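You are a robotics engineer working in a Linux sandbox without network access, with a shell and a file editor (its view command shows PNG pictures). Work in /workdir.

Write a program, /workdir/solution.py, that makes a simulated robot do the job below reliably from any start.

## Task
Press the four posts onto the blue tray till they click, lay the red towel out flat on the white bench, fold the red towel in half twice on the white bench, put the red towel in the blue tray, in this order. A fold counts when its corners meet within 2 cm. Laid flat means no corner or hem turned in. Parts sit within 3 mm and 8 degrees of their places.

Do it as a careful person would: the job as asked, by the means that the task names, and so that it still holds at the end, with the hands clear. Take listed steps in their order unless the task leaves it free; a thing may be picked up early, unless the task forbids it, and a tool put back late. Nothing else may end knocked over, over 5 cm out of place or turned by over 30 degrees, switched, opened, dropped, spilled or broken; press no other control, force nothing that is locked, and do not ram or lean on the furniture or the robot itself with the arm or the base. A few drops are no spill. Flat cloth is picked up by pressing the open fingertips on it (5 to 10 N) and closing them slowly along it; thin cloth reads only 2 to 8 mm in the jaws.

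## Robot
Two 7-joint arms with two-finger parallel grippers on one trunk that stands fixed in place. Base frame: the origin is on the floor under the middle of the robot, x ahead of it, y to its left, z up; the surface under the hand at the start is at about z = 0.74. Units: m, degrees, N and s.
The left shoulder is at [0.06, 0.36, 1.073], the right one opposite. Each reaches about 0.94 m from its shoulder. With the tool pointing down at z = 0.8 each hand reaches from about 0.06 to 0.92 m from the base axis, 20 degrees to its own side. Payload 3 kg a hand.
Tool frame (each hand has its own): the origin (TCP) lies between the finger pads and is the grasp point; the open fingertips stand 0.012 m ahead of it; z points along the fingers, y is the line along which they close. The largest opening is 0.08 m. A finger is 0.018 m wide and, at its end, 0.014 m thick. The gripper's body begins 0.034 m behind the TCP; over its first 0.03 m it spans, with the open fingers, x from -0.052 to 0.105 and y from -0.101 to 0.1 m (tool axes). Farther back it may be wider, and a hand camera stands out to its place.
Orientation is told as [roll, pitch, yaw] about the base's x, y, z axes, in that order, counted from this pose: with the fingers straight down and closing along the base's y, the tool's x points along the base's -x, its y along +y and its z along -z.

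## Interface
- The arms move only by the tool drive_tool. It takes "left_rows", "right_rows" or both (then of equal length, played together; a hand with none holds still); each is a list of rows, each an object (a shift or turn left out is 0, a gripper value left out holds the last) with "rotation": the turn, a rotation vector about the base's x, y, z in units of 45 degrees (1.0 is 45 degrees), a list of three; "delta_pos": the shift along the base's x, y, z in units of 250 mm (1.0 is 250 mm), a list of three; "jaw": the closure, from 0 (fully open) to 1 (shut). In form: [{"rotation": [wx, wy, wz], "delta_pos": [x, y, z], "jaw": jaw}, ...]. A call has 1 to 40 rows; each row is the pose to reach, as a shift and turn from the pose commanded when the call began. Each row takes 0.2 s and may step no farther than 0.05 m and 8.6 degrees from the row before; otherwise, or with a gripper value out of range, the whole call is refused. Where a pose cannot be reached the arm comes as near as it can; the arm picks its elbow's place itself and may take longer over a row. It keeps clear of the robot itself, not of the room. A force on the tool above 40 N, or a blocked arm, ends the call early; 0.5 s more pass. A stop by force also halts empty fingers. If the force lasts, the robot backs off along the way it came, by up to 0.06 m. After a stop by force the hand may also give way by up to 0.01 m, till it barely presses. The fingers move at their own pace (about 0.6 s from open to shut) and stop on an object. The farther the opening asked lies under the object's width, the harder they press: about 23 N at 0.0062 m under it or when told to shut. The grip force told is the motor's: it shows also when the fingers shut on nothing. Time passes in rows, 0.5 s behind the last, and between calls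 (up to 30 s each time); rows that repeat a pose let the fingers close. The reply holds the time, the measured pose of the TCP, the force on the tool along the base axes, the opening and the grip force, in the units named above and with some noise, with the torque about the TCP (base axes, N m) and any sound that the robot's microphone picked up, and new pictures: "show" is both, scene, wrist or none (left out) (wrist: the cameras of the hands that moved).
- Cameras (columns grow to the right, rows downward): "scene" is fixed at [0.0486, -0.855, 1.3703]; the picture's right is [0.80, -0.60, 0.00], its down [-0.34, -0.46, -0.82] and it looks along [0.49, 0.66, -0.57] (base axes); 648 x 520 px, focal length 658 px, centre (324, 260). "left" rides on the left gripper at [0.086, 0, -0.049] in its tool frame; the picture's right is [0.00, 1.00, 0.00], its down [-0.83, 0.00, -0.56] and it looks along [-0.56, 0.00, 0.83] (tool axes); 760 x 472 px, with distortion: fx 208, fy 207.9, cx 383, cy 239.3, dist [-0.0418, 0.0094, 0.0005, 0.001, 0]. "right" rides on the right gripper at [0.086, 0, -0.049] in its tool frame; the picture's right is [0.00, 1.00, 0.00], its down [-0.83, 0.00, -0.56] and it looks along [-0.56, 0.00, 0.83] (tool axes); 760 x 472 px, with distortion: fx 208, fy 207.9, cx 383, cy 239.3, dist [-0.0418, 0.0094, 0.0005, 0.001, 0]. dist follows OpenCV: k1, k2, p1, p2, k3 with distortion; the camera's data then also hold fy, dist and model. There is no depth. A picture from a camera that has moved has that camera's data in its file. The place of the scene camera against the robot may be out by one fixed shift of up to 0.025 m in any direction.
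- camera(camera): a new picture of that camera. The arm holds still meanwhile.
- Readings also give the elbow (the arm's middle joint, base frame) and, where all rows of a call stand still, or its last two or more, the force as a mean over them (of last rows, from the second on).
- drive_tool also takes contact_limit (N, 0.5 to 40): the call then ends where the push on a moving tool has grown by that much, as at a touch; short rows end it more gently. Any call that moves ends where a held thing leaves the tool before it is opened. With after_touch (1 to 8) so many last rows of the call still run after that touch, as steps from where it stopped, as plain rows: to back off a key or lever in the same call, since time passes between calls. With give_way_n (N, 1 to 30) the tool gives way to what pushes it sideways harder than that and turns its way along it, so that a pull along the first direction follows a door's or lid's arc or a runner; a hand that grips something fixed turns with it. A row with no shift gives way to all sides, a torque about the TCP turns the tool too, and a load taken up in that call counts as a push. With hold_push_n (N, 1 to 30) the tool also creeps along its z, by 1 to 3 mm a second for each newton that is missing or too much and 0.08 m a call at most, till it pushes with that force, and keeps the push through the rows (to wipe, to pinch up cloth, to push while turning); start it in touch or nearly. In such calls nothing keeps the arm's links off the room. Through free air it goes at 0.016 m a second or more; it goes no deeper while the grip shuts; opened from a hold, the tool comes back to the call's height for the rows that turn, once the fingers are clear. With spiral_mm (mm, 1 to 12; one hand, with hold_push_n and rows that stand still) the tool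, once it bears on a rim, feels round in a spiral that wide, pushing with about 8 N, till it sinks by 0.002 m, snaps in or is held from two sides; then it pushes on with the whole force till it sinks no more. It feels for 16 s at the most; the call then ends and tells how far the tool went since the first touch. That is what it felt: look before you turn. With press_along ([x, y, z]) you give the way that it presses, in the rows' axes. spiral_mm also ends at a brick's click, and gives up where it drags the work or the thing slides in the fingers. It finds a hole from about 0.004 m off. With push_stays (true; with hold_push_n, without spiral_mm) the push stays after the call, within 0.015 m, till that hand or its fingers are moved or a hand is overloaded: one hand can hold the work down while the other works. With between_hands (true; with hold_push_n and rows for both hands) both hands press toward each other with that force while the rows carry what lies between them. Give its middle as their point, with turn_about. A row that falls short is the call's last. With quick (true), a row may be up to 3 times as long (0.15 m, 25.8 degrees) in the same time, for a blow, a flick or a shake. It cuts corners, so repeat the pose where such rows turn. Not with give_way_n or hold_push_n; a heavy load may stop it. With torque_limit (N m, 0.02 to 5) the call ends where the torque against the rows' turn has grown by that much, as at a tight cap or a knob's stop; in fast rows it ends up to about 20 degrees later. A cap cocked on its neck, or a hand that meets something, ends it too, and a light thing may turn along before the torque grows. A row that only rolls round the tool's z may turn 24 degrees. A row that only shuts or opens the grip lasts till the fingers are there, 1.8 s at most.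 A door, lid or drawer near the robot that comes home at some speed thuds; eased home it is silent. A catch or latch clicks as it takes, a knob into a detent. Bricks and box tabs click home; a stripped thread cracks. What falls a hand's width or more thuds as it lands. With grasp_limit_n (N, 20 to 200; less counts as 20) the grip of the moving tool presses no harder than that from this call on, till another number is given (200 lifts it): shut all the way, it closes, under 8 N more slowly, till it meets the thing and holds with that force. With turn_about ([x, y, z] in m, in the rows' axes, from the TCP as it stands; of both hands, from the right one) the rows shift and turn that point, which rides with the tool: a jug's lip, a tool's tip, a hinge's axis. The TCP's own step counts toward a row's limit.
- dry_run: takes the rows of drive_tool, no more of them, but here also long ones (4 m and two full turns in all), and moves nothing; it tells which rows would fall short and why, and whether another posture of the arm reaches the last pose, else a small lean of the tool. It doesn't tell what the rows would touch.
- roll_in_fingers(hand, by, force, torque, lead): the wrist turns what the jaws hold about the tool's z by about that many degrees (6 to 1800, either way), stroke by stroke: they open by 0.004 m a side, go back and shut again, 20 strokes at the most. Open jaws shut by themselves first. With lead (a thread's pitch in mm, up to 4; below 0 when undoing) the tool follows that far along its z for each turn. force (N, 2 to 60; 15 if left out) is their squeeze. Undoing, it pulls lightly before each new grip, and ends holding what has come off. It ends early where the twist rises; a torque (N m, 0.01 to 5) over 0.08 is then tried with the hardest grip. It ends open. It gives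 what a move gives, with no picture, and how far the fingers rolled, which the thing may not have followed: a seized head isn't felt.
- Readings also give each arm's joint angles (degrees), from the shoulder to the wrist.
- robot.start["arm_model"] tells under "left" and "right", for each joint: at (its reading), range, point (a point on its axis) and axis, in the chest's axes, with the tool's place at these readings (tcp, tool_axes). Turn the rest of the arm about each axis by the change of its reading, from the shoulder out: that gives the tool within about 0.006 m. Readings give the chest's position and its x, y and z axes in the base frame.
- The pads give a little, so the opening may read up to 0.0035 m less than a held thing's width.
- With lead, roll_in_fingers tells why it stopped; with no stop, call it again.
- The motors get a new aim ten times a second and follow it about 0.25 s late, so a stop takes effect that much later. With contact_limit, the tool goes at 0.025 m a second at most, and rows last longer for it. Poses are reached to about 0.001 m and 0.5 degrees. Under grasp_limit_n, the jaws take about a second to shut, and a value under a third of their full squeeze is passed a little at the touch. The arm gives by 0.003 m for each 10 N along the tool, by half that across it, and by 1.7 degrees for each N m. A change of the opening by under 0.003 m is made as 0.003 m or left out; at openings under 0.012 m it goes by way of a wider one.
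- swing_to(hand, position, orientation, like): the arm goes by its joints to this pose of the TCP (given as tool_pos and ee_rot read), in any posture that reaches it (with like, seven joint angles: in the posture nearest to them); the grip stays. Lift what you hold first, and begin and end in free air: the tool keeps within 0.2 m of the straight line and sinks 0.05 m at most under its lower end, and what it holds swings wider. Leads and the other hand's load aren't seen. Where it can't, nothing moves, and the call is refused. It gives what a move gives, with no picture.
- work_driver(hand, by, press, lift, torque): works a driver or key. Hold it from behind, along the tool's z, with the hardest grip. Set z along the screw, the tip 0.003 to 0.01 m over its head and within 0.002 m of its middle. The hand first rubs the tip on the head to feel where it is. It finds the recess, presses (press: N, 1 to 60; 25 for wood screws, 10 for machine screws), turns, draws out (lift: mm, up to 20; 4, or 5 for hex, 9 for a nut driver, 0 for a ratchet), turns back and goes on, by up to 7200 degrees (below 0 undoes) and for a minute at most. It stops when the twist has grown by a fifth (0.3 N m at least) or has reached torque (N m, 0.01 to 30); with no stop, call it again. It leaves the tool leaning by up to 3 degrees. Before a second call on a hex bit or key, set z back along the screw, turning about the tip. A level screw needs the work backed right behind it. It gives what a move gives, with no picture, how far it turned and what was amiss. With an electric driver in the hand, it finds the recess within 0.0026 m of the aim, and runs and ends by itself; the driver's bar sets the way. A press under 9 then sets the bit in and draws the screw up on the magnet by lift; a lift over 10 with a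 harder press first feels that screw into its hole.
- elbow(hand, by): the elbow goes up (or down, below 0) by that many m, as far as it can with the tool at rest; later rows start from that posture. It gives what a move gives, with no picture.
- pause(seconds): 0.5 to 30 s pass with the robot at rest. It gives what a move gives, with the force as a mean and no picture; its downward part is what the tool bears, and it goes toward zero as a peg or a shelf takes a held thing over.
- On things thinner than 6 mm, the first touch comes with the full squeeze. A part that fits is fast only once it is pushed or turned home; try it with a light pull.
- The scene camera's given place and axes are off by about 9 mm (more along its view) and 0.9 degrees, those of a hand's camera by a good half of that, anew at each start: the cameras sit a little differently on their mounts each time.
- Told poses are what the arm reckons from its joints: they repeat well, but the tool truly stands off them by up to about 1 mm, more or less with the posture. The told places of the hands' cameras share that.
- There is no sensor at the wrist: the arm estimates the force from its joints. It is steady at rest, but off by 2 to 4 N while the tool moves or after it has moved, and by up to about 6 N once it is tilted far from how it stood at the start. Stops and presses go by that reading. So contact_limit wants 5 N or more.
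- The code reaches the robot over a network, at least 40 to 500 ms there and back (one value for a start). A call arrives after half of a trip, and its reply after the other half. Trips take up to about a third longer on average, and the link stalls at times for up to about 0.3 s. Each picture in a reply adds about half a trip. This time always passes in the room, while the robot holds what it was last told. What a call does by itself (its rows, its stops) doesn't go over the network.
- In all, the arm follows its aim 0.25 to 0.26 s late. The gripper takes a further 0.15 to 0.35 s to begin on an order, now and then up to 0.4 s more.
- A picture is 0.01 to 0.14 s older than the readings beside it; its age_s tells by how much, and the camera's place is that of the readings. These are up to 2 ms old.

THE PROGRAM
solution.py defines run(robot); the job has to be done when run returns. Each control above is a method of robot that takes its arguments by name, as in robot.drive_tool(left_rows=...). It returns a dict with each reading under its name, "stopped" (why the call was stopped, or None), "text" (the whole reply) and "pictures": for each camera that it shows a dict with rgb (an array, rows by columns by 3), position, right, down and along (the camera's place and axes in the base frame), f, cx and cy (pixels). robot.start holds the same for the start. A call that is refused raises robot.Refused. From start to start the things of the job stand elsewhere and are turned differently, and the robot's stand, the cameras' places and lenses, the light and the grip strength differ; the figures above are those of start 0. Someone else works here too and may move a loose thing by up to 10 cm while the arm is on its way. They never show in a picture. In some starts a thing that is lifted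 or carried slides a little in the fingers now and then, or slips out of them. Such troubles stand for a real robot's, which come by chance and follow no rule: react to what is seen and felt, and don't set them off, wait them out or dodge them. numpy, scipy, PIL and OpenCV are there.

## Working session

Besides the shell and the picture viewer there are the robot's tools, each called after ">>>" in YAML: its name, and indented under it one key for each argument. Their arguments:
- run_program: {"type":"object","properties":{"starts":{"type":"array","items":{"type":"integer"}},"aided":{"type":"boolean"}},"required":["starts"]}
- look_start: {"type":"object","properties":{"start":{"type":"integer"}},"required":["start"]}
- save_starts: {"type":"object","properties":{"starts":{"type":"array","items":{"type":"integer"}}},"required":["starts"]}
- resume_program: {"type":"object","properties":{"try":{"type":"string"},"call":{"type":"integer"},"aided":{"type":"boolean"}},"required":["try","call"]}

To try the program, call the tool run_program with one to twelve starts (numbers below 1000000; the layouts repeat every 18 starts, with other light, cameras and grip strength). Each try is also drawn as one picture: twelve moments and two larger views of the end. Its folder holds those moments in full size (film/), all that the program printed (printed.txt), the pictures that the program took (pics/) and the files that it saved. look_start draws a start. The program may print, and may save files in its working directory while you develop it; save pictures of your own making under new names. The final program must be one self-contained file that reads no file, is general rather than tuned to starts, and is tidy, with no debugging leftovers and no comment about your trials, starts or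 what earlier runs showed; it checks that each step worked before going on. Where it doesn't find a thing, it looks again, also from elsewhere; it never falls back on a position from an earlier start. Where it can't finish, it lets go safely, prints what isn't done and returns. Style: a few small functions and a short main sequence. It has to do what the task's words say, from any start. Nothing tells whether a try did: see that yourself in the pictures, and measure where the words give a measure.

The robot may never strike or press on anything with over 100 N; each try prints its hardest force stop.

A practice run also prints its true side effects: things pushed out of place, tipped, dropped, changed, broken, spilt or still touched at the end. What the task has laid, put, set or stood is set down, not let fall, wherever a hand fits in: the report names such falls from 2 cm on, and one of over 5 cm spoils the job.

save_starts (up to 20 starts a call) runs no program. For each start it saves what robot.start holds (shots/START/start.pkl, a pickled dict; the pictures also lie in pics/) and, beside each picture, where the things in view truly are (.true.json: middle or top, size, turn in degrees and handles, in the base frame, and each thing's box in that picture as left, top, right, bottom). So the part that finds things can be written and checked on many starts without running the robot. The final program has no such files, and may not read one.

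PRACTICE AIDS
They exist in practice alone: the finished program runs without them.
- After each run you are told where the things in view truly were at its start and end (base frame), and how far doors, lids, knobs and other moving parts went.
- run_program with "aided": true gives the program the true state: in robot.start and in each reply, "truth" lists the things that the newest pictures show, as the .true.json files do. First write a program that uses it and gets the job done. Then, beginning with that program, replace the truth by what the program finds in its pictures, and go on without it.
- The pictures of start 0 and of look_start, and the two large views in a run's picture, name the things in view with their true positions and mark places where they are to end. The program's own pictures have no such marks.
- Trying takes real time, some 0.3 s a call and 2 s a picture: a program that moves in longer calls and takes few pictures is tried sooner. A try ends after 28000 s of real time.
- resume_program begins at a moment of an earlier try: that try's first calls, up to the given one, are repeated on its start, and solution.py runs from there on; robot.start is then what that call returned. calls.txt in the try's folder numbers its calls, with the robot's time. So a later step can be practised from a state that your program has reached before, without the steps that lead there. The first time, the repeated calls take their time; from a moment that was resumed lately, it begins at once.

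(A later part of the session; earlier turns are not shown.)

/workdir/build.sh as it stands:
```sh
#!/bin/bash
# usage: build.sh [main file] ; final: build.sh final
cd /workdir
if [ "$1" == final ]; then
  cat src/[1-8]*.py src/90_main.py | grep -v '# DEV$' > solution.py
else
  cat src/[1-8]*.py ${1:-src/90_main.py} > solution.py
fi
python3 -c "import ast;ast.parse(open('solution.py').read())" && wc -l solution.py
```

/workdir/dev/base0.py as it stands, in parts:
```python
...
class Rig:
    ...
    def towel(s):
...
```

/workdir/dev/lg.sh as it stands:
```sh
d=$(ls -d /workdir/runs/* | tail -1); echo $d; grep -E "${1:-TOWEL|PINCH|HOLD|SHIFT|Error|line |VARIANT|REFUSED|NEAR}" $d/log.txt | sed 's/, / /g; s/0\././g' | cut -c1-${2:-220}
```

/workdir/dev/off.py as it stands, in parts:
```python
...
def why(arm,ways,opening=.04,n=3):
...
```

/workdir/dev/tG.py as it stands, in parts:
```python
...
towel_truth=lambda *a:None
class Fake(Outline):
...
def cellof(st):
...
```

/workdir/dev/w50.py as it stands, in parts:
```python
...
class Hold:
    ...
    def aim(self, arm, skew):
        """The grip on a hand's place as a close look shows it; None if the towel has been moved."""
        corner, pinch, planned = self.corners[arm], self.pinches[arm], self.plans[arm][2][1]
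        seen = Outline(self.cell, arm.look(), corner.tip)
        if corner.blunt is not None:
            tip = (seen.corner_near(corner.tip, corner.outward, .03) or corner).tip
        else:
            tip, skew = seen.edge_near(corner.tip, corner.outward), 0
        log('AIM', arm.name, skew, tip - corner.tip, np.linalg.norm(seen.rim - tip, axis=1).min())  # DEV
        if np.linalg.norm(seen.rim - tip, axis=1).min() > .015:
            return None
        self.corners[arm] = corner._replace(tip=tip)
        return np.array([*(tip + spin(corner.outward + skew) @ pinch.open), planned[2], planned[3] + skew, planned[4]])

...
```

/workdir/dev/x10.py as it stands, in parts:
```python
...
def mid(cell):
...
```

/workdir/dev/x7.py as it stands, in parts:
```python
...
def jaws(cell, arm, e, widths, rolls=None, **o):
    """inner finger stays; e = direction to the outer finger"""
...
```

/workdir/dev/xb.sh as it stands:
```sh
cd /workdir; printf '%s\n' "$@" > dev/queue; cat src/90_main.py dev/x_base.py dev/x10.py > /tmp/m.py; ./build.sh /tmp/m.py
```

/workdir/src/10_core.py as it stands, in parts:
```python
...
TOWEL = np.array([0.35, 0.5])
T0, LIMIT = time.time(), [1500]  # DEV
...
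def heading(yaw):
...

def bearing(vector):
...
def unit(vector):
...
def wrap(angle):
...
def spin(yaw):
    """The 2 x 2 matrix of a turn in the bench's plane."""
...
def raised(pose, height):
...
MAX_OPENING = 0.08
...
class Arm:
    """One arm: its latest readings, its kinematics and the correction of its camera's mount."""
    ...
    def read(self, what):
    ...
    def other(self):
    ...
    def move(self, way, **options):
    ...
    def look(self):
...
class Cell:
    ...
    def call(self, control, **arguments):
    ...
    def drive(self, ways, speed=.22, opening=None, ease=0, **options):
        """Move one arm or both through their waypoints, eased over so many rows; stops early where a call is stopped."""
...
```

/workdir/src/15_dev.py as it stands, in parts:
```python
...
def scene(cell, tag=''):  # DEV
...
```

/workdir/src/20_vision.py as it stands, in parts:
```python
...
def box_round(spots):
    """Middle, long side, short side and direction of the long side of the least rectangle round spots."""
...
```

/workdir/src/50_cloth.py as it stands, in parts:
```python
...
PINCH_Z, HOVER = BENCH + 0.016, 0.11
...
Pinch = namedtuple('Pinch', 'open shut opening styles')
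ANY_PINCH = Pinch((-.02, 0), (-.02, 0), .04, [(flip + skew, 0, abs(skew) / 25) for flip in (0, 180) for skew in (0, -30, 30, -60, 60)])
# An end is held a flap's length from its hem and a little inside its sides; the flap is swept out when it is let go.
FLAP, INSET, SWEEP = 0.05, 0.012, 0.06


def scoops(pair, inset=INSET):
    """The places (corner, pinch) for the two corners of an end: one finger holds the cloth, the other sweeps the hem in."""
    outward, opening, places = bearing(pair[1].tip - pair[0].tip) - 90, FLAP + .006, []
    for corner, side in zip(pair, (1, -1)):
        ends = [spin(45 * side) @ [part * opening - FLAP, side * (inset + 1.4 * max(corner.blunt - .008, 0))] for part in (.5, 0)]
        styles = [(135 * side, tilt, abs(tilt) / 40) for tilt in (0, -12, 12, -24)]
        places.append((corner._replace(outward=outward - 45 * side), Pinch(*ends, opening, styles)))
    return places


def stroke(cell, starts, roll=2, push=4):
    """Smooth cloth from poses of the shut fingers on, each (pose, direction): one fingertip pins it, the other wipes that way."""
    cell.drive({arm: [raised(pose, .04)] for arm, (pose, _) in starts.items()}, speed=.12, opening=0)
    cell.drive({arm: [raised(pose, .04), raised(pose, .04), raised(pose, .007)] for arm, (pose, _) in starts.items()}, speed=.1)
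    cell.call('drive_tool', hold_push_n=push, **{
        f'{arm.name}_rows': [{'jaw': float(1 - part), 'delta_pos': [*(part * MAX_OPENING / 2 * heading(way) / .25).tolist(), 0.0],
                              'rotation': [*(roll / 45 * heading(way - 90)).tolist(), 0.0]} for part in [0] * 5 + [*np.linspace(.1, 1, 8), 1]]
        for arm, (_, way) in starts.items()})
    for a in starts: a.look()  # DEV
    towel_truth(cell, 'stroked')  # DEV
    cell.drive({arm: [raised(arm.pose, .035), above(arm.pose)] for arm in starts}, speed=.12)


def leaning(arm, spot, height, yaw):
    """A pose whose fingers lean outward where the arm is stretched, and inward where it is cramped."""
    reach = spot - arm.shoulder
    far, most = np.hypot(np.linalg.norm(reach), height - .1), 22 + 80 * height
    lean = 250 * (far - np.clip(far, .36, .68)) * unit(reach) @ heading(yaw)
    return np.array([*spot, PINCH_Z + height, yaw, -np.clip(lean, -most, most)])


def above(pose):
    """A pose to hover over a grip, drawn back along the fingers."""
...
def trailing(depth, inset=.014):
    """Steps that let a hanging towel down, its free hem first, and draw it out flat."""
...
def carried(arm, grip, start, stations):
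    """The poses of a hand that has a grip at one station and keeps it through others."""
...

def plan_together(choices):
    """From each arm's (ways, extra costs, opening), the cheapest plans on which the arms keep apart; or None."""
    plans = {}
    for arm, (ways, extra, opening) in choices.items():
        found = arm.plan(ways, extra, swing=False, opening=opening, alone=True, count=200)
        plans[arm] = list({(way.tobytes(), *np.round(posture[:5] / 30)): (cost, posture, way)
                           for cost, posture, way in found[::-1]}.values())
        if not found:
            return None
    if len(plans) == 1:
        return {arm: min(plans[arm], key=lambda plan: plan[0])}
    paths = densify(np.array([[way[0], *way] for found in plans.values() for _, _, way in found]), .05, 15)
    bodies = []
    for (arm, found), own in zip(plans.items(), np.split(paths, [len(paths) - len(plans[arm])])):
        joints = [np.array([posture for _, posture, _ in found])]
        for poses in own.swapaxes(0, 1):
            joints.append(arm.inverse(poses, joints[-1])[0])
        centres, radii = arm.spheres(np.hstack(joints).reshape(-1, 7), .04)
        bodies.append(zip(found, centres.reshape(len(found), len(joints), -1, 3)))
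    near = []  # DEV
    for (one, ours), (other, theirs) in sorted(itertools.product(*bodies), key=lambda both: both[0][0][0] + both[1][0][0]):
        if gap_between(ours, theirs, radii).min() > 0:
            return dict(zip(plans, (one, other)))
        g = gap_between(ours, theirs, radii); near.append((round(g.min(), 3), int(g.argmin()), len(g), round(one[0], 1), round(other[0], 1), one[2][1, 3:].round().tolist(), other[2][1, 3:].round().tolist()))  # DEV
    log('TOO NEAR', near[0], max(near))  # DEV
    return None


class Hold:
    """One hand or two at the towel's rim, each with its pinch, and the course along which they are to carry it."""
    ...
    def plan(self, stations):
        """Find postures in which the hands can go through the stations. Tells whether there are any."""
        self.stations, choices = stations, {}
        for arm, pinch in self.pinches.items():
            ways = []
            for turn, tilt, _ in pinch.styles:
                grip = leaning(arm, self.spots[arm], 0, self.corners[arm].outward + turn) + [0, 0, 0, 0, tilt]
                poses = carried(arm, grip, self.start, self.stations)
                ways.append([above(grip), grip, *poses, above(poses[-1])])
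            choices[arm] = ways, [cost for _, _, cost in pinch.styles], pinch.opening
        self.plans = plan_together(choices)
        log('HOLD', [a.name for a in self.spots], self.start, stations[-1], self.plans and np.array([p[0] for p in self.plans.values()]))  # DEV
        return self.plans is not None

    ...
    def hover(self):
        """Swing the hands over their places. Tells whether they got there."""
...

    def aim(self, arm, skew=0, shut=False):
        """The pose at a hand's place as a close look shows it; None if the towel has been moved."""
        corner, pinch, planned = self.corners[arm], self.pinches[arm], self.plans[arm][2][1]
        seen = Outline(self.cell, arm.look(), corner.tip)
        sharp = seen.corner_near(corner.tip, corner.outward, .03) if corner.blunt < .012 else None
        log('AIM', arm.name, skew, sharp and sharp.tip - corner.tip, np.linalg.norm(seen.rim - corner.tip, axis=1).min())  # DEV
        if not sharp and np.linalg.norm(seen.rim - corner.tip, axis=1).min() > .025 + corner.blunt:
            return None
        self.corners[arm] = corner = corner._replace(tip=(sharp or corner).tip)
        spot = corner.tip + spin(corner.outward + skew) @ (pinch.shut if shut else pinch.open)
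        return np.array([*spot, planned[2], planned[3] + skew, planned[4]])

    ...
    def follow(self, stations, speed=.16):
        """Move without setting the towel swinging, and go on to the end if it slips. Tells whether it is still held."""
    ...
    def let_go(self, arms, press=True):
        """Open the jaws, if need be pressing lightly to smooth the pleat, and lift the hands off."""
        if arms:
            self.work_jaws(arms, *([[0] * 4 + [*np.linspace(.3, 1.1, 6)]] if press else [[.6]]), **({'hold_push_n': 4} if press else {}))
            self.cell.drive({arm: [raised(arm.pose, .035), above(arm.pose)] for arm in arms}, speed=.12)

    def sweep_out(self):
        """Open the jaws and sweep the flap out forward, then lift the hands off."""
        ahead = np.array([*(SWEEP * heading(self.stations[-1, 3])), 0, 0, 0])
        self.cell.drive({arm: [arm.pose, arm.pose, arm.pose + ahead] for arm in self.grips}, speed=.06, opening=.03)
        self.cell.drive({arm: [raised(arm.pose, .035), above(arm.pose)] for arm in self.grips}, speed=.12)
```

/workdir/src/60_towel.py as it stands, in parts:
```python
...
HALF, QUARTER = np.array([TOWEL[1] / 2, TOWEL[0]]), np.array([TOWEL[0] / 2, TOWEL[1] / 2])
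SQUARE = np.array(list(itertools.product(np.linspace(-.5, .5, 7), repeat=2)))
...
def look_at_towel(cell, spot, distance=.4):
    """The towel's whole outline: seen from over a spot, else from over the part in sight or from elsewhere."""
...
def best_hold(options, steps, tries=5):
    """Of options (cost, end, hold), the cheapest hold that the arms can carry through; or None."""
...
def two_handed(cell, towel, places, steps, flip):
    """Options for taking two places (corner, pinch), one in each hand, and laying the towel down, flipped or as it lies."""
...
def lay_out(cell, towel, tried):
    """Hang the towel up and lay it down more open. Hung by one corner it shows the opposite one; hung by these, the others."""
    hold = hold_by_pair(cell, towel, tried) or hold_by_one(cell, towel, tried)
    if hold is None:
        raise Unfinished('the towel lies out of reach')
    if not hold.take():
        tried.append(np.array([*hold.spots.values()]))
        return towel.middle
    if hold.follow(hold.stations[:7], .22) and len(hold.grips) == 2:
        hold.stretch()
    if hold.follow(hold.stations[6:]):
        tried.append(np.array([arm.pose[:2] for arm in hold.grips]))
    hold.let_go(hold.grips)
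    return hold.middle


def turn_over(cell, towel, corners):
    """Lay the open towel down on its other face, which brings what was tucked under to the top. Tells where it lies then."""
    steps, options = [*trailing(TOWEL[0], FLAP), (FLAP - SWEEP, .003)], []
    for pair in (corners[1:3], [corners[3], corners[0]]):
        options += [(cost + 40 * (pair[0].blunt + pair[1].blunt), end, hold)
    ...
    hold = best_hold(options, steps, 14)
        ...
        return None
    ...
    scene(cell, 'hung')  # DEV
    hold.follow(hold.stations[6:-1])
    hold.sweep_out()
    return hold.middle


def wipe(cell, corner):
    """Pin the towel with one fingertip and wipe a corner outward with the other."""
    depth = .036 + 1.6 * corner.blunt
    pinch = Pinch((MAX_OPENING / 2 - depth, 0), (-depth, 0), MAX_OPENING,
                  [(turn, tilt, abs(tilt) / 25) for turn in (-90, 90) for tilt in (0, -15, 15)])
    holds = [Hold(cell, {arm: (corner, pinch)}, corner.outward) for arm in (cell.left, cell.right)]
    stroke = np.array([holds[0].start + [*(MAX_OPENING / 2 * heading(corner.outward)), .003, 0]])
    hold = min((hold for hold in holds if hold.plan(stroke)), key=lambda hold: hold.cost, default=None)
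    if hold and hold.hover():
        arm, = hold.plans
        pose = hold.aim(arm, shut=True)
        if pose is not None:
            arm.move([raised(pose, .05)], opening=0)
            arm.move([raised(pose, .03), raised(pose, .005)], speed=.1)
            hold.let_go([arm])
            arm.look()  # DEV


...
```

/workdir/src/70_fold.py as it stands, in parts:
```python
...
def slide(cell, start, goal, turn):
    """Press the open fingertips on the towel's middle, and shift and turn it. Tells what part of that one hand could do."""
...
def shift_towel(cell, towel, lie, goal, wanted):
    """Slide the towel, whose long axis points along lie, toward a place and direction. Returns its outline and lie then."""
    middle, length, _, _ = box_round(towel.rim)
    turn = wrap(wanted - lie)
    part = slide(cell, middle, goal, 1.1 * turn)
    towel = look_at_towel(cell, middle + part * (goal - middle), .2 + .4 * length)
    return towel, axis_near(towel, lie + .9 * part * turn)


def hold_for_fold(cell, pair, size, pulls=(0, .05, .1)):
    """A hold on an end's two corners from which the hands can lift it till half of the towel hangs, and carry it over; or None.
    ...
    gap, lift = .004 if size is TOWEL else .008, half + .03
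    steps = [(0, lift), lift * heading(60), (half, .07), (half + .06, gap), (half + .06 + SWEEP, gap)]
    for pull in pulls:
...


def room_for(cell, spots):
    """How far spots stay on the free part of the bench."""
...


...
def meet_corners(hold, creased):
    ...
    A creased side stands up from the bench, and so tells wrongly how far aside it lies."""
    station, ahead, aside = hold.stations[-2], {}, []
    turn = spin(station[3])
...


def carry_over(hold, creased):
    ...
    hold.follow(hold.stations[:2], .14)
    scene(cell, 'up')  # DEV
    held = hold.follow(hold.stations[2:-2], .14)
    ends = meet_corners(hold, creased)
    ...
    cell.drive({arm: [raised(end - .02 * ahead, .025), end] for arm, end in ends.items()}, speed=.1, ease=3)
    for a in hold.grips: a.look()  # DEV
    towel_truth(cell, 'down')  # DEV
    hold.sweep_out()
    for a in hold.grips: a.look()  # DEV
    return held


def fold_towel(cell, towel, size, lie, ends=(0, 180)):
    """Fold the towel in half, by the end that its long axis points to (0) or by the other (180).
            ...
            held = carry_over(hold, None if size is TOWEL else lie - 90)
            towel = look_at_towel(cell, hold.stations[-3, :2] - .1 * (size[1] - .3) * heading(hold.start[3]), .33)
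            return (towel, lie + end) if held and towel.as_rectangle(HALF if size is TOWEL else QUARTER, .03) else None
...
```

View /workdir/v/a.png

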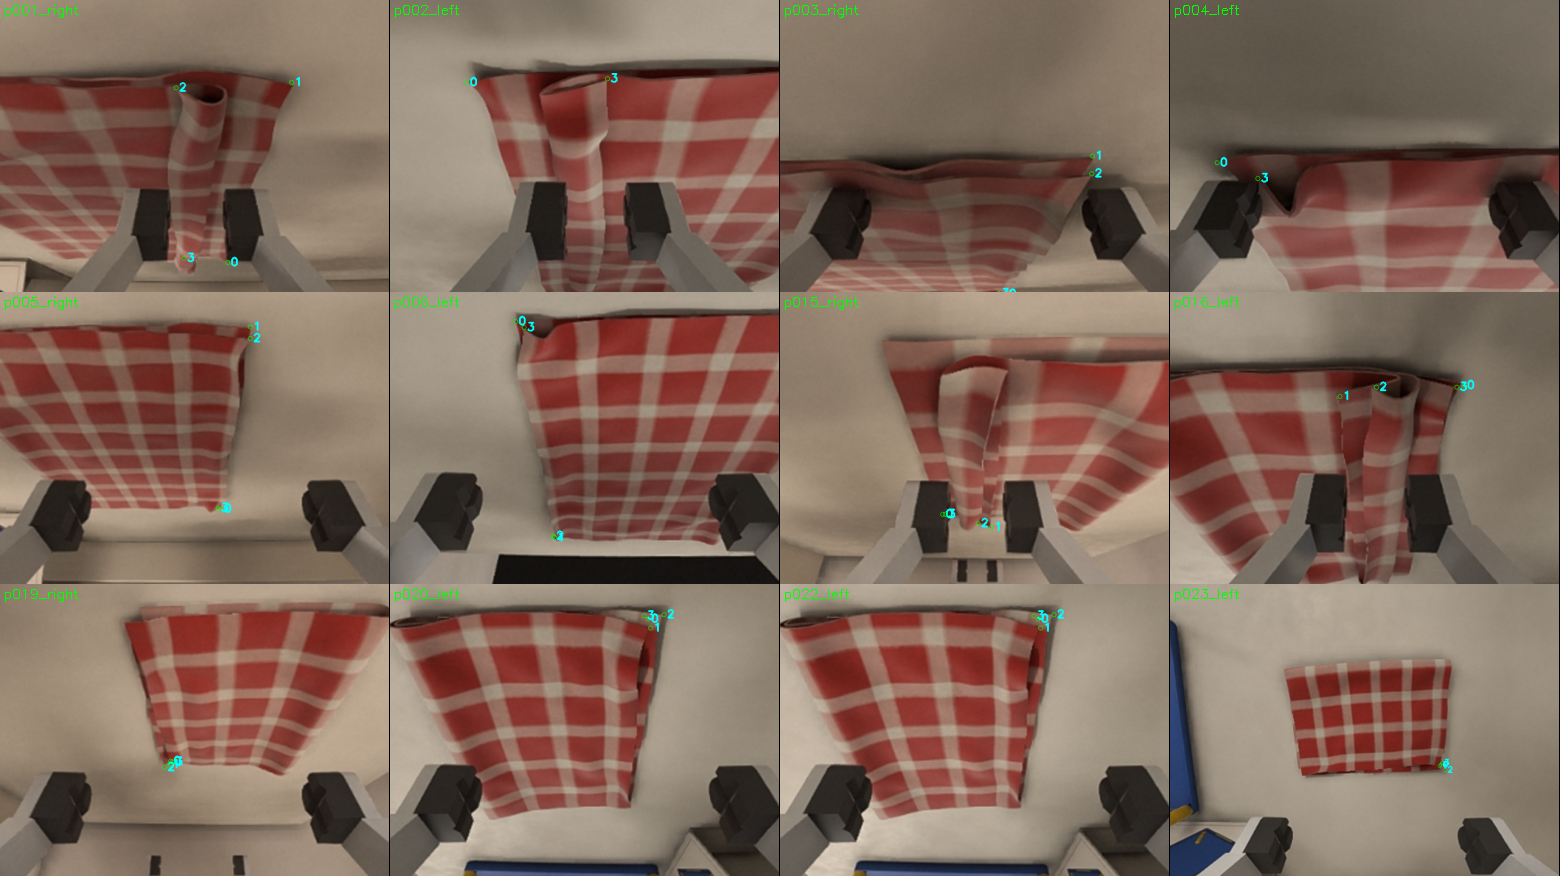

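```bash
cd /workdir && python3 - <<'EOF'
def sub(f,*pairs):
    s=open(f).read()
    for a,b in zip(pairs[::2],pairs[1::2]):
        assert s.count(a)==1,(f,a,s.count(a)); s=s.replace(a,b)
    open(f,'w').write(s)
s=open('src/50_cloth.py').read()
a=s.index('def stroke'); b=s.index('def leaning')
open('src/50_cloth.py','w').write(s[:a]+s[b:])
sub('src/50_cloth.py',
"""# An end is held a flap's length from its hem and a little inside its sides; the flap is swept out when it is let go.
FLAP, INSET, SWEEP = 0.05, 0.012, 0.06
""","""# An end is held a flap's length from its hem and a little inside its sides; the flap is rolled up in the jaws.
FLAP, INSET = 0.05, 0.012
""",
"def scoops(pair, inset=INSET):","def scoops(pair):",
"side * (inset + 1.4","side * (INSET + 1.4",
"""def plan_together""",'''def stroke(cell, starts):
    """Smooth cloth from a (pose, direction) of each hand on: one fingertip pins it, the other is raised a little and wipes."""
    cell.drive({arm: [raised(pose, .04)] * 3 for arm, (pose, _) in starts.items()}, speed=.12, opening=0)
    cell.drive({arm: [raised(pose, .007)] for arm, (pose, _) in starts.items()}, speed=.1)
    cell.call('drive_tool', hold_push_n=4, **{
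        f'{arm.name}_rows': [{'jaw': float(1 - part), 'delta_pos': [*(part * MAX_OPENING / 2 * heading(way) / .25).tolist(), 0.0],
                              'rotation': [*(2 / 45 * heading(way - 90)).tolist(), 0.0]} for part in [0] * 5 + [*np.linspace(.1, 1, 8), 1]]
        for arm, (_, way) in starts.items()})
    lift_off(cell, starts)


def lift_off(cell, arms):
    cell.drive({arm: [raised(arm.pose, .035), above(arm.pose)] for arm in arms}, speed=.12)


def plan_together''',
"""                poses = carried(arm, grip, self.start, self.stations)
                ways.append([above(grip), grip, *poses, above(poses[-1])])
""","""                opened = np.array([*(self.corners[arm].tip + spin(self.corners[arm].outward) @ pinch.open), *grip[2:]])
                poses = carried(arm, grip, self.start, self.stations)
                ways.append([above(grip), opened, grip, *poses, above(poses[-1])])
""",
"""            self.cell.drive({arm: [raised(arm.pose, .035), above(arm.pose)] for arm in arms}, speed=.12)

    def sweep_out(self):
        \"\"\"Open the jaws and sweep the flap out forward, then lift the hands off.\"\"\"
        ahead = np.array([*(SWEEP * heading(self.stations[-1, 3])), 0, 0, 0])
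        self.cell.drive({arm: [arm.pose, arm.pose, arm.pose + ahead] for arm in self.grips}, speed=.06, opening=.03)
        self.cell.drive({arm: [raised(arm.pose, .035), above(arm.pose)] for arm in self.grips}, speed=.12)
""","""            lift_off(self.cell, arms)

    def unroll(self):
        \"\"\"Let go of a scooped end, and stroke its flap out forward from behind.\"\"\"
        way = self.stations[-1, 3]
        starts = {arm: (np.array([*(arm.pose[:2] - .038 * heading(way)), PINCH_Z, *arm.pose[3:]]), way) for arm in self.grips}
        self.cell.drive({arm: [arm.pose] * 4 + [raised(arm.pose, .04)] for arm in self.grips}, speed=.1, opening=.02)
        stroke(self.cell, starts)
""",
"def aim(self, arm, skew=0, shut=False):","def aim(self, arm, skew=0):",
"@ (pinch.shut if shut else pinch.open)","@ pinch.open",
)
sub('src/60_towel.py',
"steps, options = [*trailing(TOWEL[0], FLAP), (FLAP - SWEEP, .003)], []","steps, options = trailing(TOWEL[0], FLAP), []",
"""    hold.follow(hold.stations[6:-1])
    hold.sweep_out()
""","""    hold.follow(hold.stations[6:])
    hold.unroll()
""",
'''    """Pin the towel with one fingertip and wipe a corner outward with the other."""
    depth = .036 + 1.6 * corner.blunt
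    pinch = Pinch((MAX_OPENING / 2 - depth, 0), (-depth, 0), MAX_OPENING,
                  [(turn, tilt, abs(tilt) / 25) for turn in (-90, 90) for tilt in (0, -15, 15)])
    holds = [Hold(cell, {arm: (corner, pinch)}, corner.outward) for arm in (cell.left, cell.right)]
    stroke = np.array([holds[0].start + [*(MAX_OPENING / 2 * heading(corner.outward)), .003, 0]])
    hold = min((hold for hold in holds if hold.plan(stroke)), key=lambda hold: hold.cost, default=None)
    if hold and hold.hover():
        arm, = hold.plans
        pose = hold.aim(arm, shut=True)
        if pose is not None:
            arm.move([raised(pose, .05)], opening=0)
            arm.move([raised(pose, .03), raised(pose, .005)], speed=.1)
            hold.let_go([arm])
            arm.look()  # DEV
''','''    """Stroke a corner outward, from behind whatever of it may lie turned in."""
    start = (-max(.036 + 1.6 * corner.blunt, .06), 0)
    pinch = Pinch(start, start, MAX_OPENING, [(turn, tilt, abs(tilt) / 25) for turn in (-90, 90) for tilt in (0, -15, 15)])
    holds = [Hold(cell, {arm: (corner, pinch)}, corner.outward) for arm in (cell.left, cell.right)]
    end = holds[0].start + [*(MAX_OPENING / 2 * heading(corner.outward)), .003, 0]
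    hold = min((hold for hold in holds if hold.plan([end])), key=lambda hold: hold.cost, default=None)
    if hold and hold.hover():
        arm, = hold.plans
        pose = hold.aim(arm)
        if pose is not None:
            stroke(cell, {arm: (pose, corner.outward)})
            arm.look()  # DEV
''')
sub('src/70_fold.py',
"(half, .07), (half + .06, gap), (half + .06 + SWEEP, gap)]","(half, .07), (1.43 * half, gap)]",
"station, ahead, aside = hold.stations[-2], {}, []","station, ahead, aside = hold.stations[-1], {}, []",
"hold.follow(hold.stations[2:-2], .14)","hold.follow(hold.stations[2:-1], .14)",
"""    for a in hold.grips: a.look()  # DEV
    towel_truth(cell, 'down')  # DEV
    hold.sweep_out()
""","""    hold.unroll()
""",
"    scene(cell, 'up')  # DEV\n","",
"hold.stations[-3, :2] - .1 * (size[1] - .3) * heading(hold.start[3]), .33)","hold.stations[-1, :2] + (FLAP - size[1] / 4) * heading(hold.start[3]), .33)",
)
EOF
cat > dev/tN.py <<'EOF'
src=open('/workdir/dev/tG.py').read().split("if __name__")[0]; exec(src)
rng=np.random.default_rng(0)
def direct(c,mid,lie,size):
    t=Fake(mid,lie,size); hs=[hold_for_fold(c,p,size) for p in (t.corners[:2],t.corners[2:])]
    return min([h.cost for h in hs if h],default=np.inf)
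for st in map(int,sys.argv[1:]):
    c=cellof(st); s='%2d %.3f'%(st,c.front)
    t=Fake(np.array([c.front+.24,c.tray[1]+.45]),90,TOWEL)
    for pair in (t.corners[1:3],[t.corners[3],t.corners[0]]):
        steps=trailing(TOWEL[0]); h=best_hold(two_handed(c,t,[(k,ANY_PINCH) for k in pair],steps,False),steps)
        if h is None: s+=' | no lay'; continue
        lie=h.stations[-1,3]+90
        cs=[direct(c,h.middle+rng.normal(size=2)*.015*k,lie+rng.normal()*4*k,TOWEL) for k in (0,1,1,1,1,1)]
        s+=' | face %4.0f mid %s %s'%(wrap(h.stations[-1,3]),np.round(h.middle-[c.front,c.tray[1]],2),np.round(cs,1))
    print(s,flush=True)
EOF
time (python3 dev/tN.py 0 1 2 3 4 5 6 7 8 > /tmp/a1 &  python3 dev/tN.py 9 10 11 12 13 14 15 16 17 > /tmp/a2; wait); cat /tmp/a1 /tmp/a2
```

```text
 0 0.255 | no lay | face  -20 mid [0.28 0.56] [2.  1.8 2.9 1.9 inf 2.3]
 1 0.355 | face -180 mid [0.2  0.47] [0.7 1.1 1.1 0.8 1.  0.9] | face    0 mid [0.2  0.52] [2.8 1.2 0.6 2.9 1.1 2.7]
 2 0.255 | face -180 mid [0.19 0.46] [inf inf inf inf inf inf] | no lay
 3 0.255 | face  170 mid [0.25 0.56] [3.7 2.4 inf inf inf inf] | face  -10 mid [0.25 0.62] [3.4 3.2 inf inf 2.5 3. ]
 4 0.305 | no lay | face  -10 mid [0.25 0.53] [inf inf 1.1 inf inf inf]
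 5 0.255 | face  170 mid [0.25 0.53] [1.  3.6 1.4 2.9 3.4 2.1] | face  -10 mid [0.27 0.58] [2.2 2.3 2.7 inf inf 2.9]
 6 0.305 | no lay | face  -10 mid [0.25 0.56] [2.7 inf 2.4 3.  3.4 3.2]
 7 0.455 | face -180 mid [0.19 0.46] [1.1 1.3 0.8 inf 1.7 2.8] | no lay
 8 0.355 | face  170 mid [0.24 0.49] [2.3 1.1 1.8 1.  2.2 1.9] | face  -10 mid [0.25 0.5 ] [2.4 2.6 1.8 1.  1.3 2.7]
 9 0.305 | no lay | face  -10 mid [0.27 0.59] [1.1 1.1 1.4 1.1 1.9 1.1]
10 0.405 | face -180 mid [0.19 0.53] [0.7 0.8 0.8 0.6 inf 0.6] | face    0 mid [0.2  0.55] [0.8 1.5 0.7 0.6 0.7 0.6]
11 0.405 | face -180 mid [0.19 0.49] [0.9 0.9 2.1 0.7 1.3 inf] | face    0 mid [0.2  0.52] [0.8 0.7 1.1 0.9 0.6 1.7]
12 0.355 | face  170 mid [0.24 0.5 ] [2.6 2.9 inf 3.2 2.  2.5] | face    0 mid [0.2  0.52] [3.  2.9 1.4 2.8 1.3 inf]
13 0.255 | face  170 mid [0.25 0.59] [1.1 2.7 1.1 2.2 2.6 1.7] | face  -10 mid [0.27 0.61] [0.9 1.9 2.5 inf 2.4 2.8]
14 0.405 | face -180 mid [0.19 0.49] [1.7 inf inf 1.2 1.2 inf] | no lay
15 0.405 | face -180 mid [0.19 0.53] [0.8 0.9 0.6 inf 0.9 1.5] | face    0 mid [0.2  0.56] [0.8 0.9 0.9 0.8 1.8 0.9]
16 0.355 | face  170 mid [0.24 0.56] [1.8 3.4 2.3 1.8 2.6 0.8] | face  -10 mid [0.25 0.59] [2.3 2.6 2.3 1.6 2.4 2.8]
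17 0.305 | no lay | face  -10 mid [0.25 0.58] [2.4 3.3 2.6 2.  3.1 1.9]
real	0m53.348s
user	1m44.157s
sys	0m0.402s
```

```bash
cd /workdir && cat > dev/tO.py <<'EOF'
src=open('/workdir/dev/tG.py').read().split("if __name__")[0]; exec(src)
L=[]
log=lambda *a: L.append(a)
def code(c,pair,size,pull):
    L.clear(); h=hold_for_fold(c,pair,size,(pull,))
    if h: return '%d'%min(h.cost,9)
    if not L: return 'x'
    if any(l[0]=='TOO NEAR' for l in L): return 'N'
    return [l for l in L if l[0]=='plan'][-1][1][0].upper()
for st in map(int,sys.argv[1:]):
    c=cellof(st); print('layout',st,c.front,c.tray.round(2),c.leaflet.round(2))
    for lie in (70,80,90,100):
      for x in (.19,.23,.27):
        s='%3d x%.2f '%(lie,x)
        for y in (.44,.48,.52,.56,.6):
            t=Fake(np.array([c.front+x,c.tray[1]+y]),lie,TOWEL)
            s+=' | '+('!' if room_for(c,t.middle+(SQUARE*TOWEL[::-1])@spin(lie).T)<0 else ' ')+''.join(code(c,t.corners[2:],TOWEL,p) for p in (0,.05,.1,.15))+' '+code(c,t.corners[:2],TOWEL,0)
        print(s,flush=True)
EOF
time (python3 dev/tO.py 2 3 > /tmp/a1 &  python3 dev/tO.py 4 14 > /tmp/a2; wait); cat /tmp/a1 /tmp/a2
```

```text
layout 2 0.25499999999999995 [ 0.48  0.02 91.  ] [ 0.71  0.18 -7.  ]
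 70 x0.19  | !xxxx R | !xxxx R | !xxxx R | !xxxx R | !xxxx R
 70 x0.23  | !Rxxx R | !Rxxx R | !Rxxx R | !Rxxx R | !Rxxx R
 70 x0.27  |  RRxx R |  RRRx R |  RRRx R |  RRRx R |  RRRx R
 80 x0.19  | !xxxx R | !xxxx R | !xxxx R | !xxxx R | !xxxx R
 80 x0.23  |  RRRx R |  RRRR R |  RRRR R |  RRRR R |  RRRR R
 80 x0.27  |  RRRx R |  RRRR R |  RRRR R |  RRRR R |  RRRR R
 90 x0.19  |  RRRx R |  RRRR R |  RRRR R |  RRRR R |  RRRR R
 90 x0.23  |  RRRx R |  RRRR R |  RRRR R |  RRRR R |  RRRR R
 90 x0.27  |  RRRx R |  RRRx R |  RRRR R |  RRRR R |  RRRR R
100 x0.19  | !RRRx x | !RRRR x | !RRRR x | !RRRR x | !RRRR x
100 x0.23  |  RRRx R |  RRRx R |  RRRx R |  RRRR R |  RRRR R
100 x0.27  | !xxxx R | !xxxx R | !Rxxx R | !RRxx R |  RRRx R
layout 3 0.25499999999999995 [  0.48  -0.28 102.  ] [ 0.69 -0.18  1.  ]
 70 x0.19  | !xxxx R | !xxxx R | !xxxx R | !xxxx R | !xxxx R
 70 x0.23  | !Lxxx R | !Nxxx R | !Nxxx R | !Rxxx R | !Rxxx R
 70 x0.27  | !LLxx R |  NN2x R |  RN3x R |  RNNx R |  RRNx R
 80 x0.19  | !xxxx R | !xxxx R | !xxxx R | !xxxx R | !xxxx R
 80 x0.23  | !LLxx R |  LLLx R |  N212 R |  R311 R |  RN31 R
 80 x0.27  |  LLLx R |  LLLL R |  N112 R |  RLLL R |  RRLL R
 90 x0.19  |  LLLx R |  LLLx R |  3012 R |  R301 R |  RR20 R
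 90 x0.23  |  LLLx R |  2234 R |  LLLL R |  LLLL R |  R210 R
 90 x0.27  | !xxxx L | !xxxx R | !Lxxx R | !LLxx R |  R31x R
100 x0.19  | !234x x | !1123 x | !2111 x | !R100 x | !R300 x
100 x0.23  | !xxxx R | !Lxxx R | !LLxx R |  LLLx R |  R31x R
100 x0.27  | !xxxx N | !Lxxx R | !LLxx R |  LLLx R |  LLLx R
layout 4 0.305 [  0.6   -0.19 177.  ] [ 0.78 -0.11 -1.  ]
 70 x0.19  | !xxxx R | !xxxx R | !xxxx R | !xxxx R | !xxxx R
 70 x0.23  | !Rxxx R | !Rxxx R | !Rxxx R | !Rxxx R | !Rxxx R
 70 x0.27  | !RLxx R |  RRxx R |  RRRx R |  RRRx R |  RRRx R
 80 x0.19  | !xxxx R | !xxxx R | !xxxx R | !xxxx R | !xxxx R
 80 x0.23  | !LLxx R |  RN1x R |  RR20 R |  RRR2 R |  RRRN R
 80 x0.27  | !RLxx R |  R31x R |  RR31 R |  RRR3 R |  RRRR R
 90 x0.19  |  10xx R |  310x R |  RN10 R |  RRN0 R |  RRR2 R
 90 x0.23  |  21xx R |  R11x R |  R210 R |  RR20 R |  RRR1 R
 90 x0.27  |  LLxx R |  LLLx R |  RN10 R |  RR10 R |  RRR1 R
100 x0.19  | !211x x | !200x x | !R100 x | !R310 x | !RR20 x
100 x0.23  | !LLLx R |  211x R |  3100 R |  R200 R |  RR10 R
100 x0.27  | !Lxxx R | !Rxxx R |  LLxx R |  R20x R |  RR10 R
layout 14 0.40499999999999997 [ 0.64 -0.31 -2.  ] [ 0.8  -0.17  1.  ]
 70 x0.19  | !xxxx R | !xxxx R | !xxxx R | !xxxx R | !xxxx R
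 70 x0.23  | !Lxxx R | !Nxxx R | !Rxxx R | !Rxxx R | !Rxxx R
 70 x0.27  | !LLxx R | !RNxx R |  RRNx R |  RRNx R |  RRRx R
 80 x0.19  | !xxxx R | !xxxx R | !xxxx R | !xxxx R | !xxxx R
 80 x0.23  | !LLxx R |  322x R |  N111 R |  RN10 R |  RR10 R
 80 x0.27  | !xxxx R | !xxxx R | !xxxx R | !Rxxx R | !RRxx R
 90 x0.19  |  LLxx 2 |  112x R |  0001 R |  2000 R |  R100 R
 90 x0.23  | !xxxx L | !xxxx R | !Lxxx R | !Lxxx R | !RLxx R
 90 x0.27  | !xxxx R | !xxxx R | !Lxxx R | !Lxxx R | !RLxx R
100 x0.19  | !xxxx x | !Lxxx x | !Lxxx x | !LLxx x | !200x x
100 x0.23  | !xxxx L | !Rxxx 2 | !Lxxx R | !LLxx R |  LLLx R
100 x0.27  | !xxxx L | !xxxx L | !Lxxx R | !LLxx R |  LLLx R
real	0m45.552s
user	1m14.204s
sys	0m0.825s
```

```bash
cd /workdir && cat > dev/sub.py <<'EOF'
def sub(f,*pairs):
    f='/workdir/src/'+f; s=open(f).read()
    for a,b in zip(pairs[::2],pairs[1::2]):
        assert s.count(a)==1,(f,a,s.count(a)); s=s.replace(a,b)
    open(f,'w').write(s)
def cut(f,a,b,new):
    f='/workdir/src/'+f; s=open(f).read(); i=s.index(a); j=s.index(b,i) if b else len(s)
    open(f,'w').write(s[:i]+new+s[j:])
EOF
python3 - <<'EOF'
exec(open('/workdir/dev/sub.py').read())
sub('50_cloth.py',"styles = [(135 * side, tilt, abs(tilt) / 40) for tilt in (0, -12, 12, -24)]",
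"styles = [(135 * side + flip, tilt, abs(tilt) / 40 + flip / 400) for flip in (0, 180) for tilt in (0, -12, 12, -24)]")
cut('70_fold.py','def hold_for_fold','def room_for','''def hold_for_fold(cell, pair, size, pulls=(0, .05, .1, .15, .2)):
    """The best hold on an end's two corners to lift it till half of the towel hangs, and carry it over; or None.
    The hands pull the towel back as they lift it, if that brings the other end into better reach."""
    facing, half = bearing(pair[1].tip - pair[0].tip) + 90, size[1] / 2 - FLAP
    steps = [(0, half + .03), (half + .03) * heading(60), (half, .07), (1.43 * half, .004 if size is TOWEL else .008)]
    places, holds = sorted(scoops(pair), key=lambda place: place[0].tip @ heading(50)), []
    for pull in pulls:
        hold = Hold(cell, dict(zip((cell.right, cell.left), places)), facing)
        crease = hold.start[:2] + np.array([(.05 - pull, across * size[0]) for across in (-.5, 0, .5)]) @ spin(facing).T
        stations = [hold.start + [0, 0, .03, 0], *(hold.start + [*((ahead - pull) * heading(facing)), height, 0] for ahead, height in steps)]
        if room_for(cell, crease) > 0 and hold.plan(np.array(stations)):
            holds.append((hold.cost + 5 * pull, hold))
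    return min(holds, key=lambda option: option[0], default=(0, None))[1]


''')
EOF
time (python3 dev/tN.py 0 1 2 3 4 5 6 7 8 > /tmp/a1 &  python3 dev/tN.py 9 10 11 12 13 14 15 16 17 > /tmp/a2; wait); cat /tmp/a1 /tmp/a2; python3 dev/tO.py 2
```

```text
 0 0.255 | no lay | face  -20 mid [0.28 0.56] [2.  1.8 2.9 1.9 2.2 2. ]
 1 0.355 | face -180 mid [0.2  0.47] [0.3 0.6 0.6 0.3 0.3 0.4] | face    0 mid [0.2  0.52] [0.5 0.4 0.6 0.  0.4 0.5]
 2 0.255 | face -180 mid [0.19 0.46] [inf inf inf inf inf inf] | no lay
 3 0.255 | face  170 mid [0.25 0.56] [1.7 1.2 1.3 2.3 1.4 2.5] | face  -10 mid [0.25 0.62] [1.1 0.8 3.6 0.8 0.6 1.1]
 4 0.305 | no lay | face  -10 mid [0.25 0.53] [1.9 1.3 0.7 0.4 2.8 inf]
 5 0.255 | face  170 mid [0.25 0.53] [1.  0.9 1.4 1.2 1.6 0.9] | face  -10 mid [0.27 0.58] [1.  0.8 1.2 1.8 2.  2.9]
 6 0.305 | no lay | face  -10 mid [0.25 0.56] [0.9 3.6 0.5 1.1 2.2 0.7]
 7 0.455 | face -180 mid [0.19 0.46] [1.1 1.3 0.8 inf 1.7 2.8] | no lay
 8 0.355 | face  170 mid [0.24 0.49] [0.8 0.7 1.2 0.7 1.1 0.8] | face  -10 mid [0.25 0.5 ] [0.8 1.7 0.9 1.  1.3 0.5]
 9 0.305 | no lay | face  -10 mid [0.27 0.59] [1.1 1.1 1.4 1.1 1.  1.1]
10 0.405 | face -180 mid [0.19 0.53] [0.7 0.8 0.8 0.6 inf 0.6] | face    0 mid [0.2  0.55] [0.8 1.5 0.7 0.6 0.7 0.6]
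11 0.405 | face -180 mid [0.19 0.49] [0.9 0.9 2.1 0.7 1.3 inf] | face    0 mid [0.2  0.52] [0.8 0.7 0.5 0.6 0.6 1.7]
12 0.355 | face  170 mid [0.24 0.5 ] [1.  0.7 inf 0.6 1.1 0.7] | face    0 mid [0.2  0.52] [0.5 0.5 0.3 0.2 0.5 inf]
13 0.255 | face  170 mid [0.25 0.59] [1.1 1.1 1.1 1.1 1.2 1. ] | face  -10 mid [0.27 0.61] [0.9 1.1 1.5 1.8 1.4 1.3]
14 0.405 | face -180 mid [0.19 0.49] [1.7 inf inf 1.2 1.2 inf] | no lay
15 0.405 | face -180 mid [0.19 0.53] [0.8 0.9 0.6 inf 0.9 1.5] | face    0 mid [0.2  0.56] [0.8 0.9 0.9 0.8 0.5 0.9]
16 0.355 | face  170 mid [0.24 0.56] [0.9 2.3 0.9 1.2 1.9 0.8] | face  -10 mid [0.25 0.59] [1.2 2.6 0.8 0.7 1.1 0.8]
17 0.305 | no lay | face  -10 mid [0.25 0.58] [0.7 0.6 1.  0.8 1.5 0.8]
layout 2 0.25499999999999995 [ 0.48  0.02 91.  ] [ 0.71  0.18 -7.  ]
 70 x0.19  | !xxxx R | !xxxx R | !xxxx R | !xxxx R | !xxxx R
 70 x0.23  | !Rxxx R | !Rxxx R | !Rxxx R | !Rxxx R | !Rxxx R
 70 x0.27  |  RRRx R |  RRRx R |  RRRR R |  RRRR R |  RRRR R
 80 x0.19  | !xxxx R | !xxxx R | !xxxx R | !xxxx R | !xxxx R
 80 x0.23  |  RRRx R |  RRRR R |  RRRR R |  RRRR R |  RRRR R
 80 x0.27  |  RRRx R |  RRRR R |  RRRR R |  RRRR R |  RRRR R
 90 x0.19  |  RRRx R |  RRRR R |  RRRR R |  RRRR R |  RRRR R
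 90 x0.23  |  RRRx R |  RRRR R |  RRRR R |  RRRR R |  RRRR R
 90 x0.27  |  RRRx R |  RRRR R |  RRRR R |  RRRR R |  RRRR R
100 x0.19  | !RRRx x | !RRRR x | !RRRR x | !RRRR x | !RRRR x
100 x0.23  |  RRRx R |  RRRx R |  RRRR R |  RRRR R |  RRRR R
100 x0.27  | !xxxx R | !Rxxx R | !Rxxx R | !RRxx R |  RRRx R
real	5m44.212s
user	10m0.098s
sys	0m0.382s
```

```bash
cd /workdir && grep -n "" runs/058_start1/calls.txt | sed -n '181,200p' | cut -c1-60; cat > dev/tP.py <<'EOF'
src=open('/workdir/dev/tG.py').read().split("if __name__")[0]; exec(src)
c=cellof(2); orig=Arm.plan
def pl(arm,ways,*a,**k):
    r=orig(arm,ways,*a,**k)
    if not r: why(arm,ways,.056,4)
    return r
Arm.plan=pl
for x,y,lie,p in ((.19,.44,90,.1),(.23,.44,90,.1),(.2,.44,95,.1)):
    t=Fake(np.array([c.front+x,c.tray[1]+y]),lie,TOWEL); print(x,y,lie,hold_for_fold(c,t.corners[2:],TOWEL,(p,)))
EOF
python3 dev/tP.py
```

```text
181:181 355.7 s drive_tool
182:182 356.9 s drive_tool
183:183 357.0 s camera
184:184 357.3 s camera
185:185 358.9 s drive_tool
186:186 360.3 s drive_tool
187:187 363.7 s drive_tool
188:188 363.8 s camera
189:189 364.0 s camera
190:190 365.9 s drive_tool
191:191 366.1 s camera
192:192 366.3 s camera
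193:193 369.3 s swing_to
194:194 373.9 s swing_to
195:195 374.0 s camera
196:196 377.6 s swing_to
197:197 379.9 s swing_to
198:198 380.0 s camera
199:199 380.3 s camera
200:200 381.8 s drive_tool
right alive 0
   dies (20, 27, [0.28, 0.39, 0.8, 180.0, -4.55], [51.0, 78.0, 50.0, 48.0, -47.0, 71.0, -94.0], 'gap 24 -0.019')
   dies (19, 27, [0.28, 0.36, 0.83, 180.0, -6.29], [53.0, 61.0, 30.0, 66.0, -23.0, 61.0, -99.0], 'gap 24 -0.012')
   dies (18, 27, [0.28, 0.34, 0.86, 0.0, 7.64], [54.0, 52.0, 24.0, 74.0, -13.0, 59.0, 77.0], 'gap 24 -0.006')
   dies (18, 27, [0.28, 0.34, 0.86, 180.0, 4.36], [41.0, 60.0, 48.0, 77.0, -50.0, 64.0, -83.0], 'gap 24 -0.004')
0.19 0.44 90 None
right alive 0
   dies (4, 27, [0.32, 0.24, 0.76, 0.0, -0.4], [81.0, 47.0, -15.0, 101.0, 18.0, 35.0, 55.0], 'gap 4 -0.009')
   dies (4, 27, [0.32, 0.24, 0.76, 0.0, -0.4], [40.0, 50.0, 28.0, 100.0, -36.0, 39.0, 88.0], 'gap 4 -0.009')
   dies (4, 27, [0.32, 0.24, 0.76, 0.0, -0.4], [65.0, 45.0, 2.0, 101.0, -3.0, 33.0, 68.0], 'gap 4 -0.009')
   dies (4, 27, [0.32, 0.24, 0.76, 0.0, -12.4], [55.0, 46.0, 13.0, 103.0, -40.0, 33.0, 97.0], 'gap 4 -0.004')
0.23 0.44 90 None
right alive 0
   dies (4, 27, [0.31, 0.22, 0.76, 5.0, 0.0], [80.0, 44.0, -14.0, 105.0, 18.0, 33.0, 50.0], 'gap 4 -0.018')
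   dies (4, 27, [0.31, 0.22, 0.76, 5.0, 0.0], [39.0, 49.0, 28.0, 103.0, -36.0, 37.0, 84.0], 'gap 4 -0.018')
   dies (4, 27, [0.31, 0.22, 0.76, 5.0, 0.0], [79.0, 44.0, -13.0, 105.0, 17.0, 33.0, 51.0], 'gap 4 -0.018')
   dies (4, 27, [0.31, 0.22, 0.76, 5.0, -12.0], [89.0, 45.0, -21.0, 109.0, 8.0, 24.0, 62.0], 'gap 4 -0.011')
0.2 0.44 95 None
```

```bash
cd /workdir && python3 - <<'EOF'
exec(open('/workdir/dev/sub.py').read())
sub('70_fold.py','''    """Slide the towel, whose long axis points along lie, toward a place and direction. Returns its outline and lie then."""
    middle, length, _, _ = box_round(towel.rim)
    turn = wrap(wanted - lie)
    part = slide(cell, middle, goal, 1.1 * turn)
''','''    """Slide the towel, whose long axis points along lie, toward a place and direction. Returns its outline and lie then.
    A single layer would wrinkle ahead of the fingers, so it is pulled by its leading edge and not turned."""
    middle, length, _, _ = box_round(towel.rim)
    turn, lead = wrap(wanted - lie), np.zeros(2)
    if length > .45:
        turn, lead = 0, unit(goal - middle) / np.abs(unit(goal - middle) @ spin(lie) / (TOWEL[::-1] / 2 - .03)).max()
    part = slide(cell, middle + lead, goal + lead, 1.1 * turn)
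''')
EOF
cat >> dev/x10.py <<'EOF'
def s1(cell, moves, d=.35, fold=None):
    LIMIT[0] = 480
    t = look_at_towel(cell, mid(cell), d); lie = box_round(t.rim)[3]
    for dx, dy, turn in moves:
        m = box_round(t.rim)[0]; l0 = lie
        t, lie = shift_towel(cell, t, lie, m + [dx, dy], lie + turn); log('SLID got', box_round(t.rim)[0] - m, lie - l0, t.area)
    if fold: fold_towel(cell, t, HALF, lie, (0, 180))
EOF
bash dev/xb.sh "s1, dict(moves=[(.05,-.02,-40),(-.04,.06,0)], fold=1)" "s1, dict(moves=[(.04,0,0),(-.03,.05,0)], d=.42)"
```

```text
1639 solution.py
```

>>> resume_program:
  try: "058_start1"
  call: 195
  aided: true

```text
start 1: the program ran to its end; ended at 452 s after 44 calls; force stops 0; side effects: none; picture: runs/059_start1/film.png
truly, at the start (base frame, m): blue tray middle [0.63, -0.227, 0.755], turned 88.0 degrees; yellow post middle [0.491, 0.0, 0.75], turned -133.0 degrees; yellow post middle [0.749, 0.073, 0.75], turned 139.0 degrees; yellow post middle [0.622, 0.064, 0.75], turned -41.0 degrees; yellow post middle [0.4, -0.058, 0.75], turned 81.0 degrees; red towel middle [0.621, 0.287, 0.761], its own corners [[0.538, 0.173, 0.741], [0.605, 0.211, 0.742], [0.756, 0.262, 0.741], [0.588, 0.446, 0.741]], 24% lying open; white bench top [0.693, 0.17, 0.74], turned 90.0 degrees; towel tray top [0.63, -0.227, 0.745], turned 88.0 degrees; leaflet middle [0.914, -0.182, 0.873], turned -89.0 degrees
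truly, at the end (base frame, m): blue tray middle [0.631, -0.226, 0.755], turned 88.0 degrees; yellow post middle [0.782, -0.344, 0.784], turned -139.0 degrees; yellow post middle [0.474, -0.336, 0.784], turned 48.0 degrees; yellow post middle [0.48, -0.108, 0.784], turned 119.0 degrees; yellow post middle [0.788, -0.116, 0.784], turned 138.0 degrees; red towel middle [0.612, 0.247, 0.744], its own corners [[0.607, 0.391, 0.752], [0.614, 0.397, 0.741], [0.616, 0.394, 0.743], [0.604, 0.397, 0.748]], 26% lying open; white bench top [0.693, 0.17, 0.74], turned 90.0 degrees; towel tray top [0.631, -0.226, 0.745], turned 88.0 degrees
```

```bash
cd /workdir; bash dev/lg.sh 'TOWEL|PINCH|STAG|Error|line |VARIANT|REFUSED|FAULT|RECT|BELOW|SLID|INSIDE|SPAN' 200 | head -70
```

```text
/workdir/runs/059_start1
  68 VARIANT s1 dict(moves=[(.05,-.02,-40),(-.04,.06,0)] fold=1)
  69 TOWEL  [[.783 .333 .747] [.435 .333 .743] [.443 .334 .745] [.779 .328 .747]] .5 .756 {'03': 6 '12': 8}
  72 TOWEL seen [[.783 .333 .747] [.435 .333 .743] [.443 .334 .745] [.779 .328 .747]] .5 .756 {'03': 6 '12': 8}
  98 SLID left 1 [.6081 .2071] [.6581 .1871] -44.0
 106 TOWEL seen [[.866 .214 .747] [.564 .393 .743] [.572 .391 .745] [.86 .212 .747]] .5 .755 {'03': 6 '12': 8}
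 106 SLID got [.0441 -.0127] -31.1026 .0871
 130 SLID left 1 [.6522 .1944] [.6122 .2544] .0
 139 TOWEL seen [[.842 .248 .746] [.541 .434 .743] [.548 .432 .745] [.836 .246 .747]] .51 .755 {'03': 6 '12': 7}
 139 SLID got [-.0263 .0403] -1.1516 .0872
 139 RECT [.2458 .3492 .254 .3588] .9965 [.0063 .0 .0032 .0053]
 185 PINCH ['right' 'left'] [.004 .0032]
 185 TOWEL taken [[.797 .274 .75] [.549 .433 .743] [.555 .43 .745] [.803 .264 .789]] .45 .789 {'03': 12 '12': 7}
 213 BELOW right [.4765 .1908] [.0122 -.0114] .0113
 216 BELOW left [.6137 .3897] [-.002 .0015] .0039
 216 TOWEL near [[.692 .337 .813] [.612 .395 .743] [.618 .392 .745] [.701 .33 .851]] .26 .851 {'01': 99 '02': 92 '03': 11 '12': 7}
 324 TOWEL seen [[.607 .391 .752] [.614 .397 .741] [.616 .394 .743] [.604 .397 .748]] .26 .759 {'01': 9 '02': 9 '03': 7 '12': 4 '13': 10 '23': 12}
 324 RECT [.184 .2516 .1782 .2608] 1.0679 [.0016 .0029 .0019 .0004]
```

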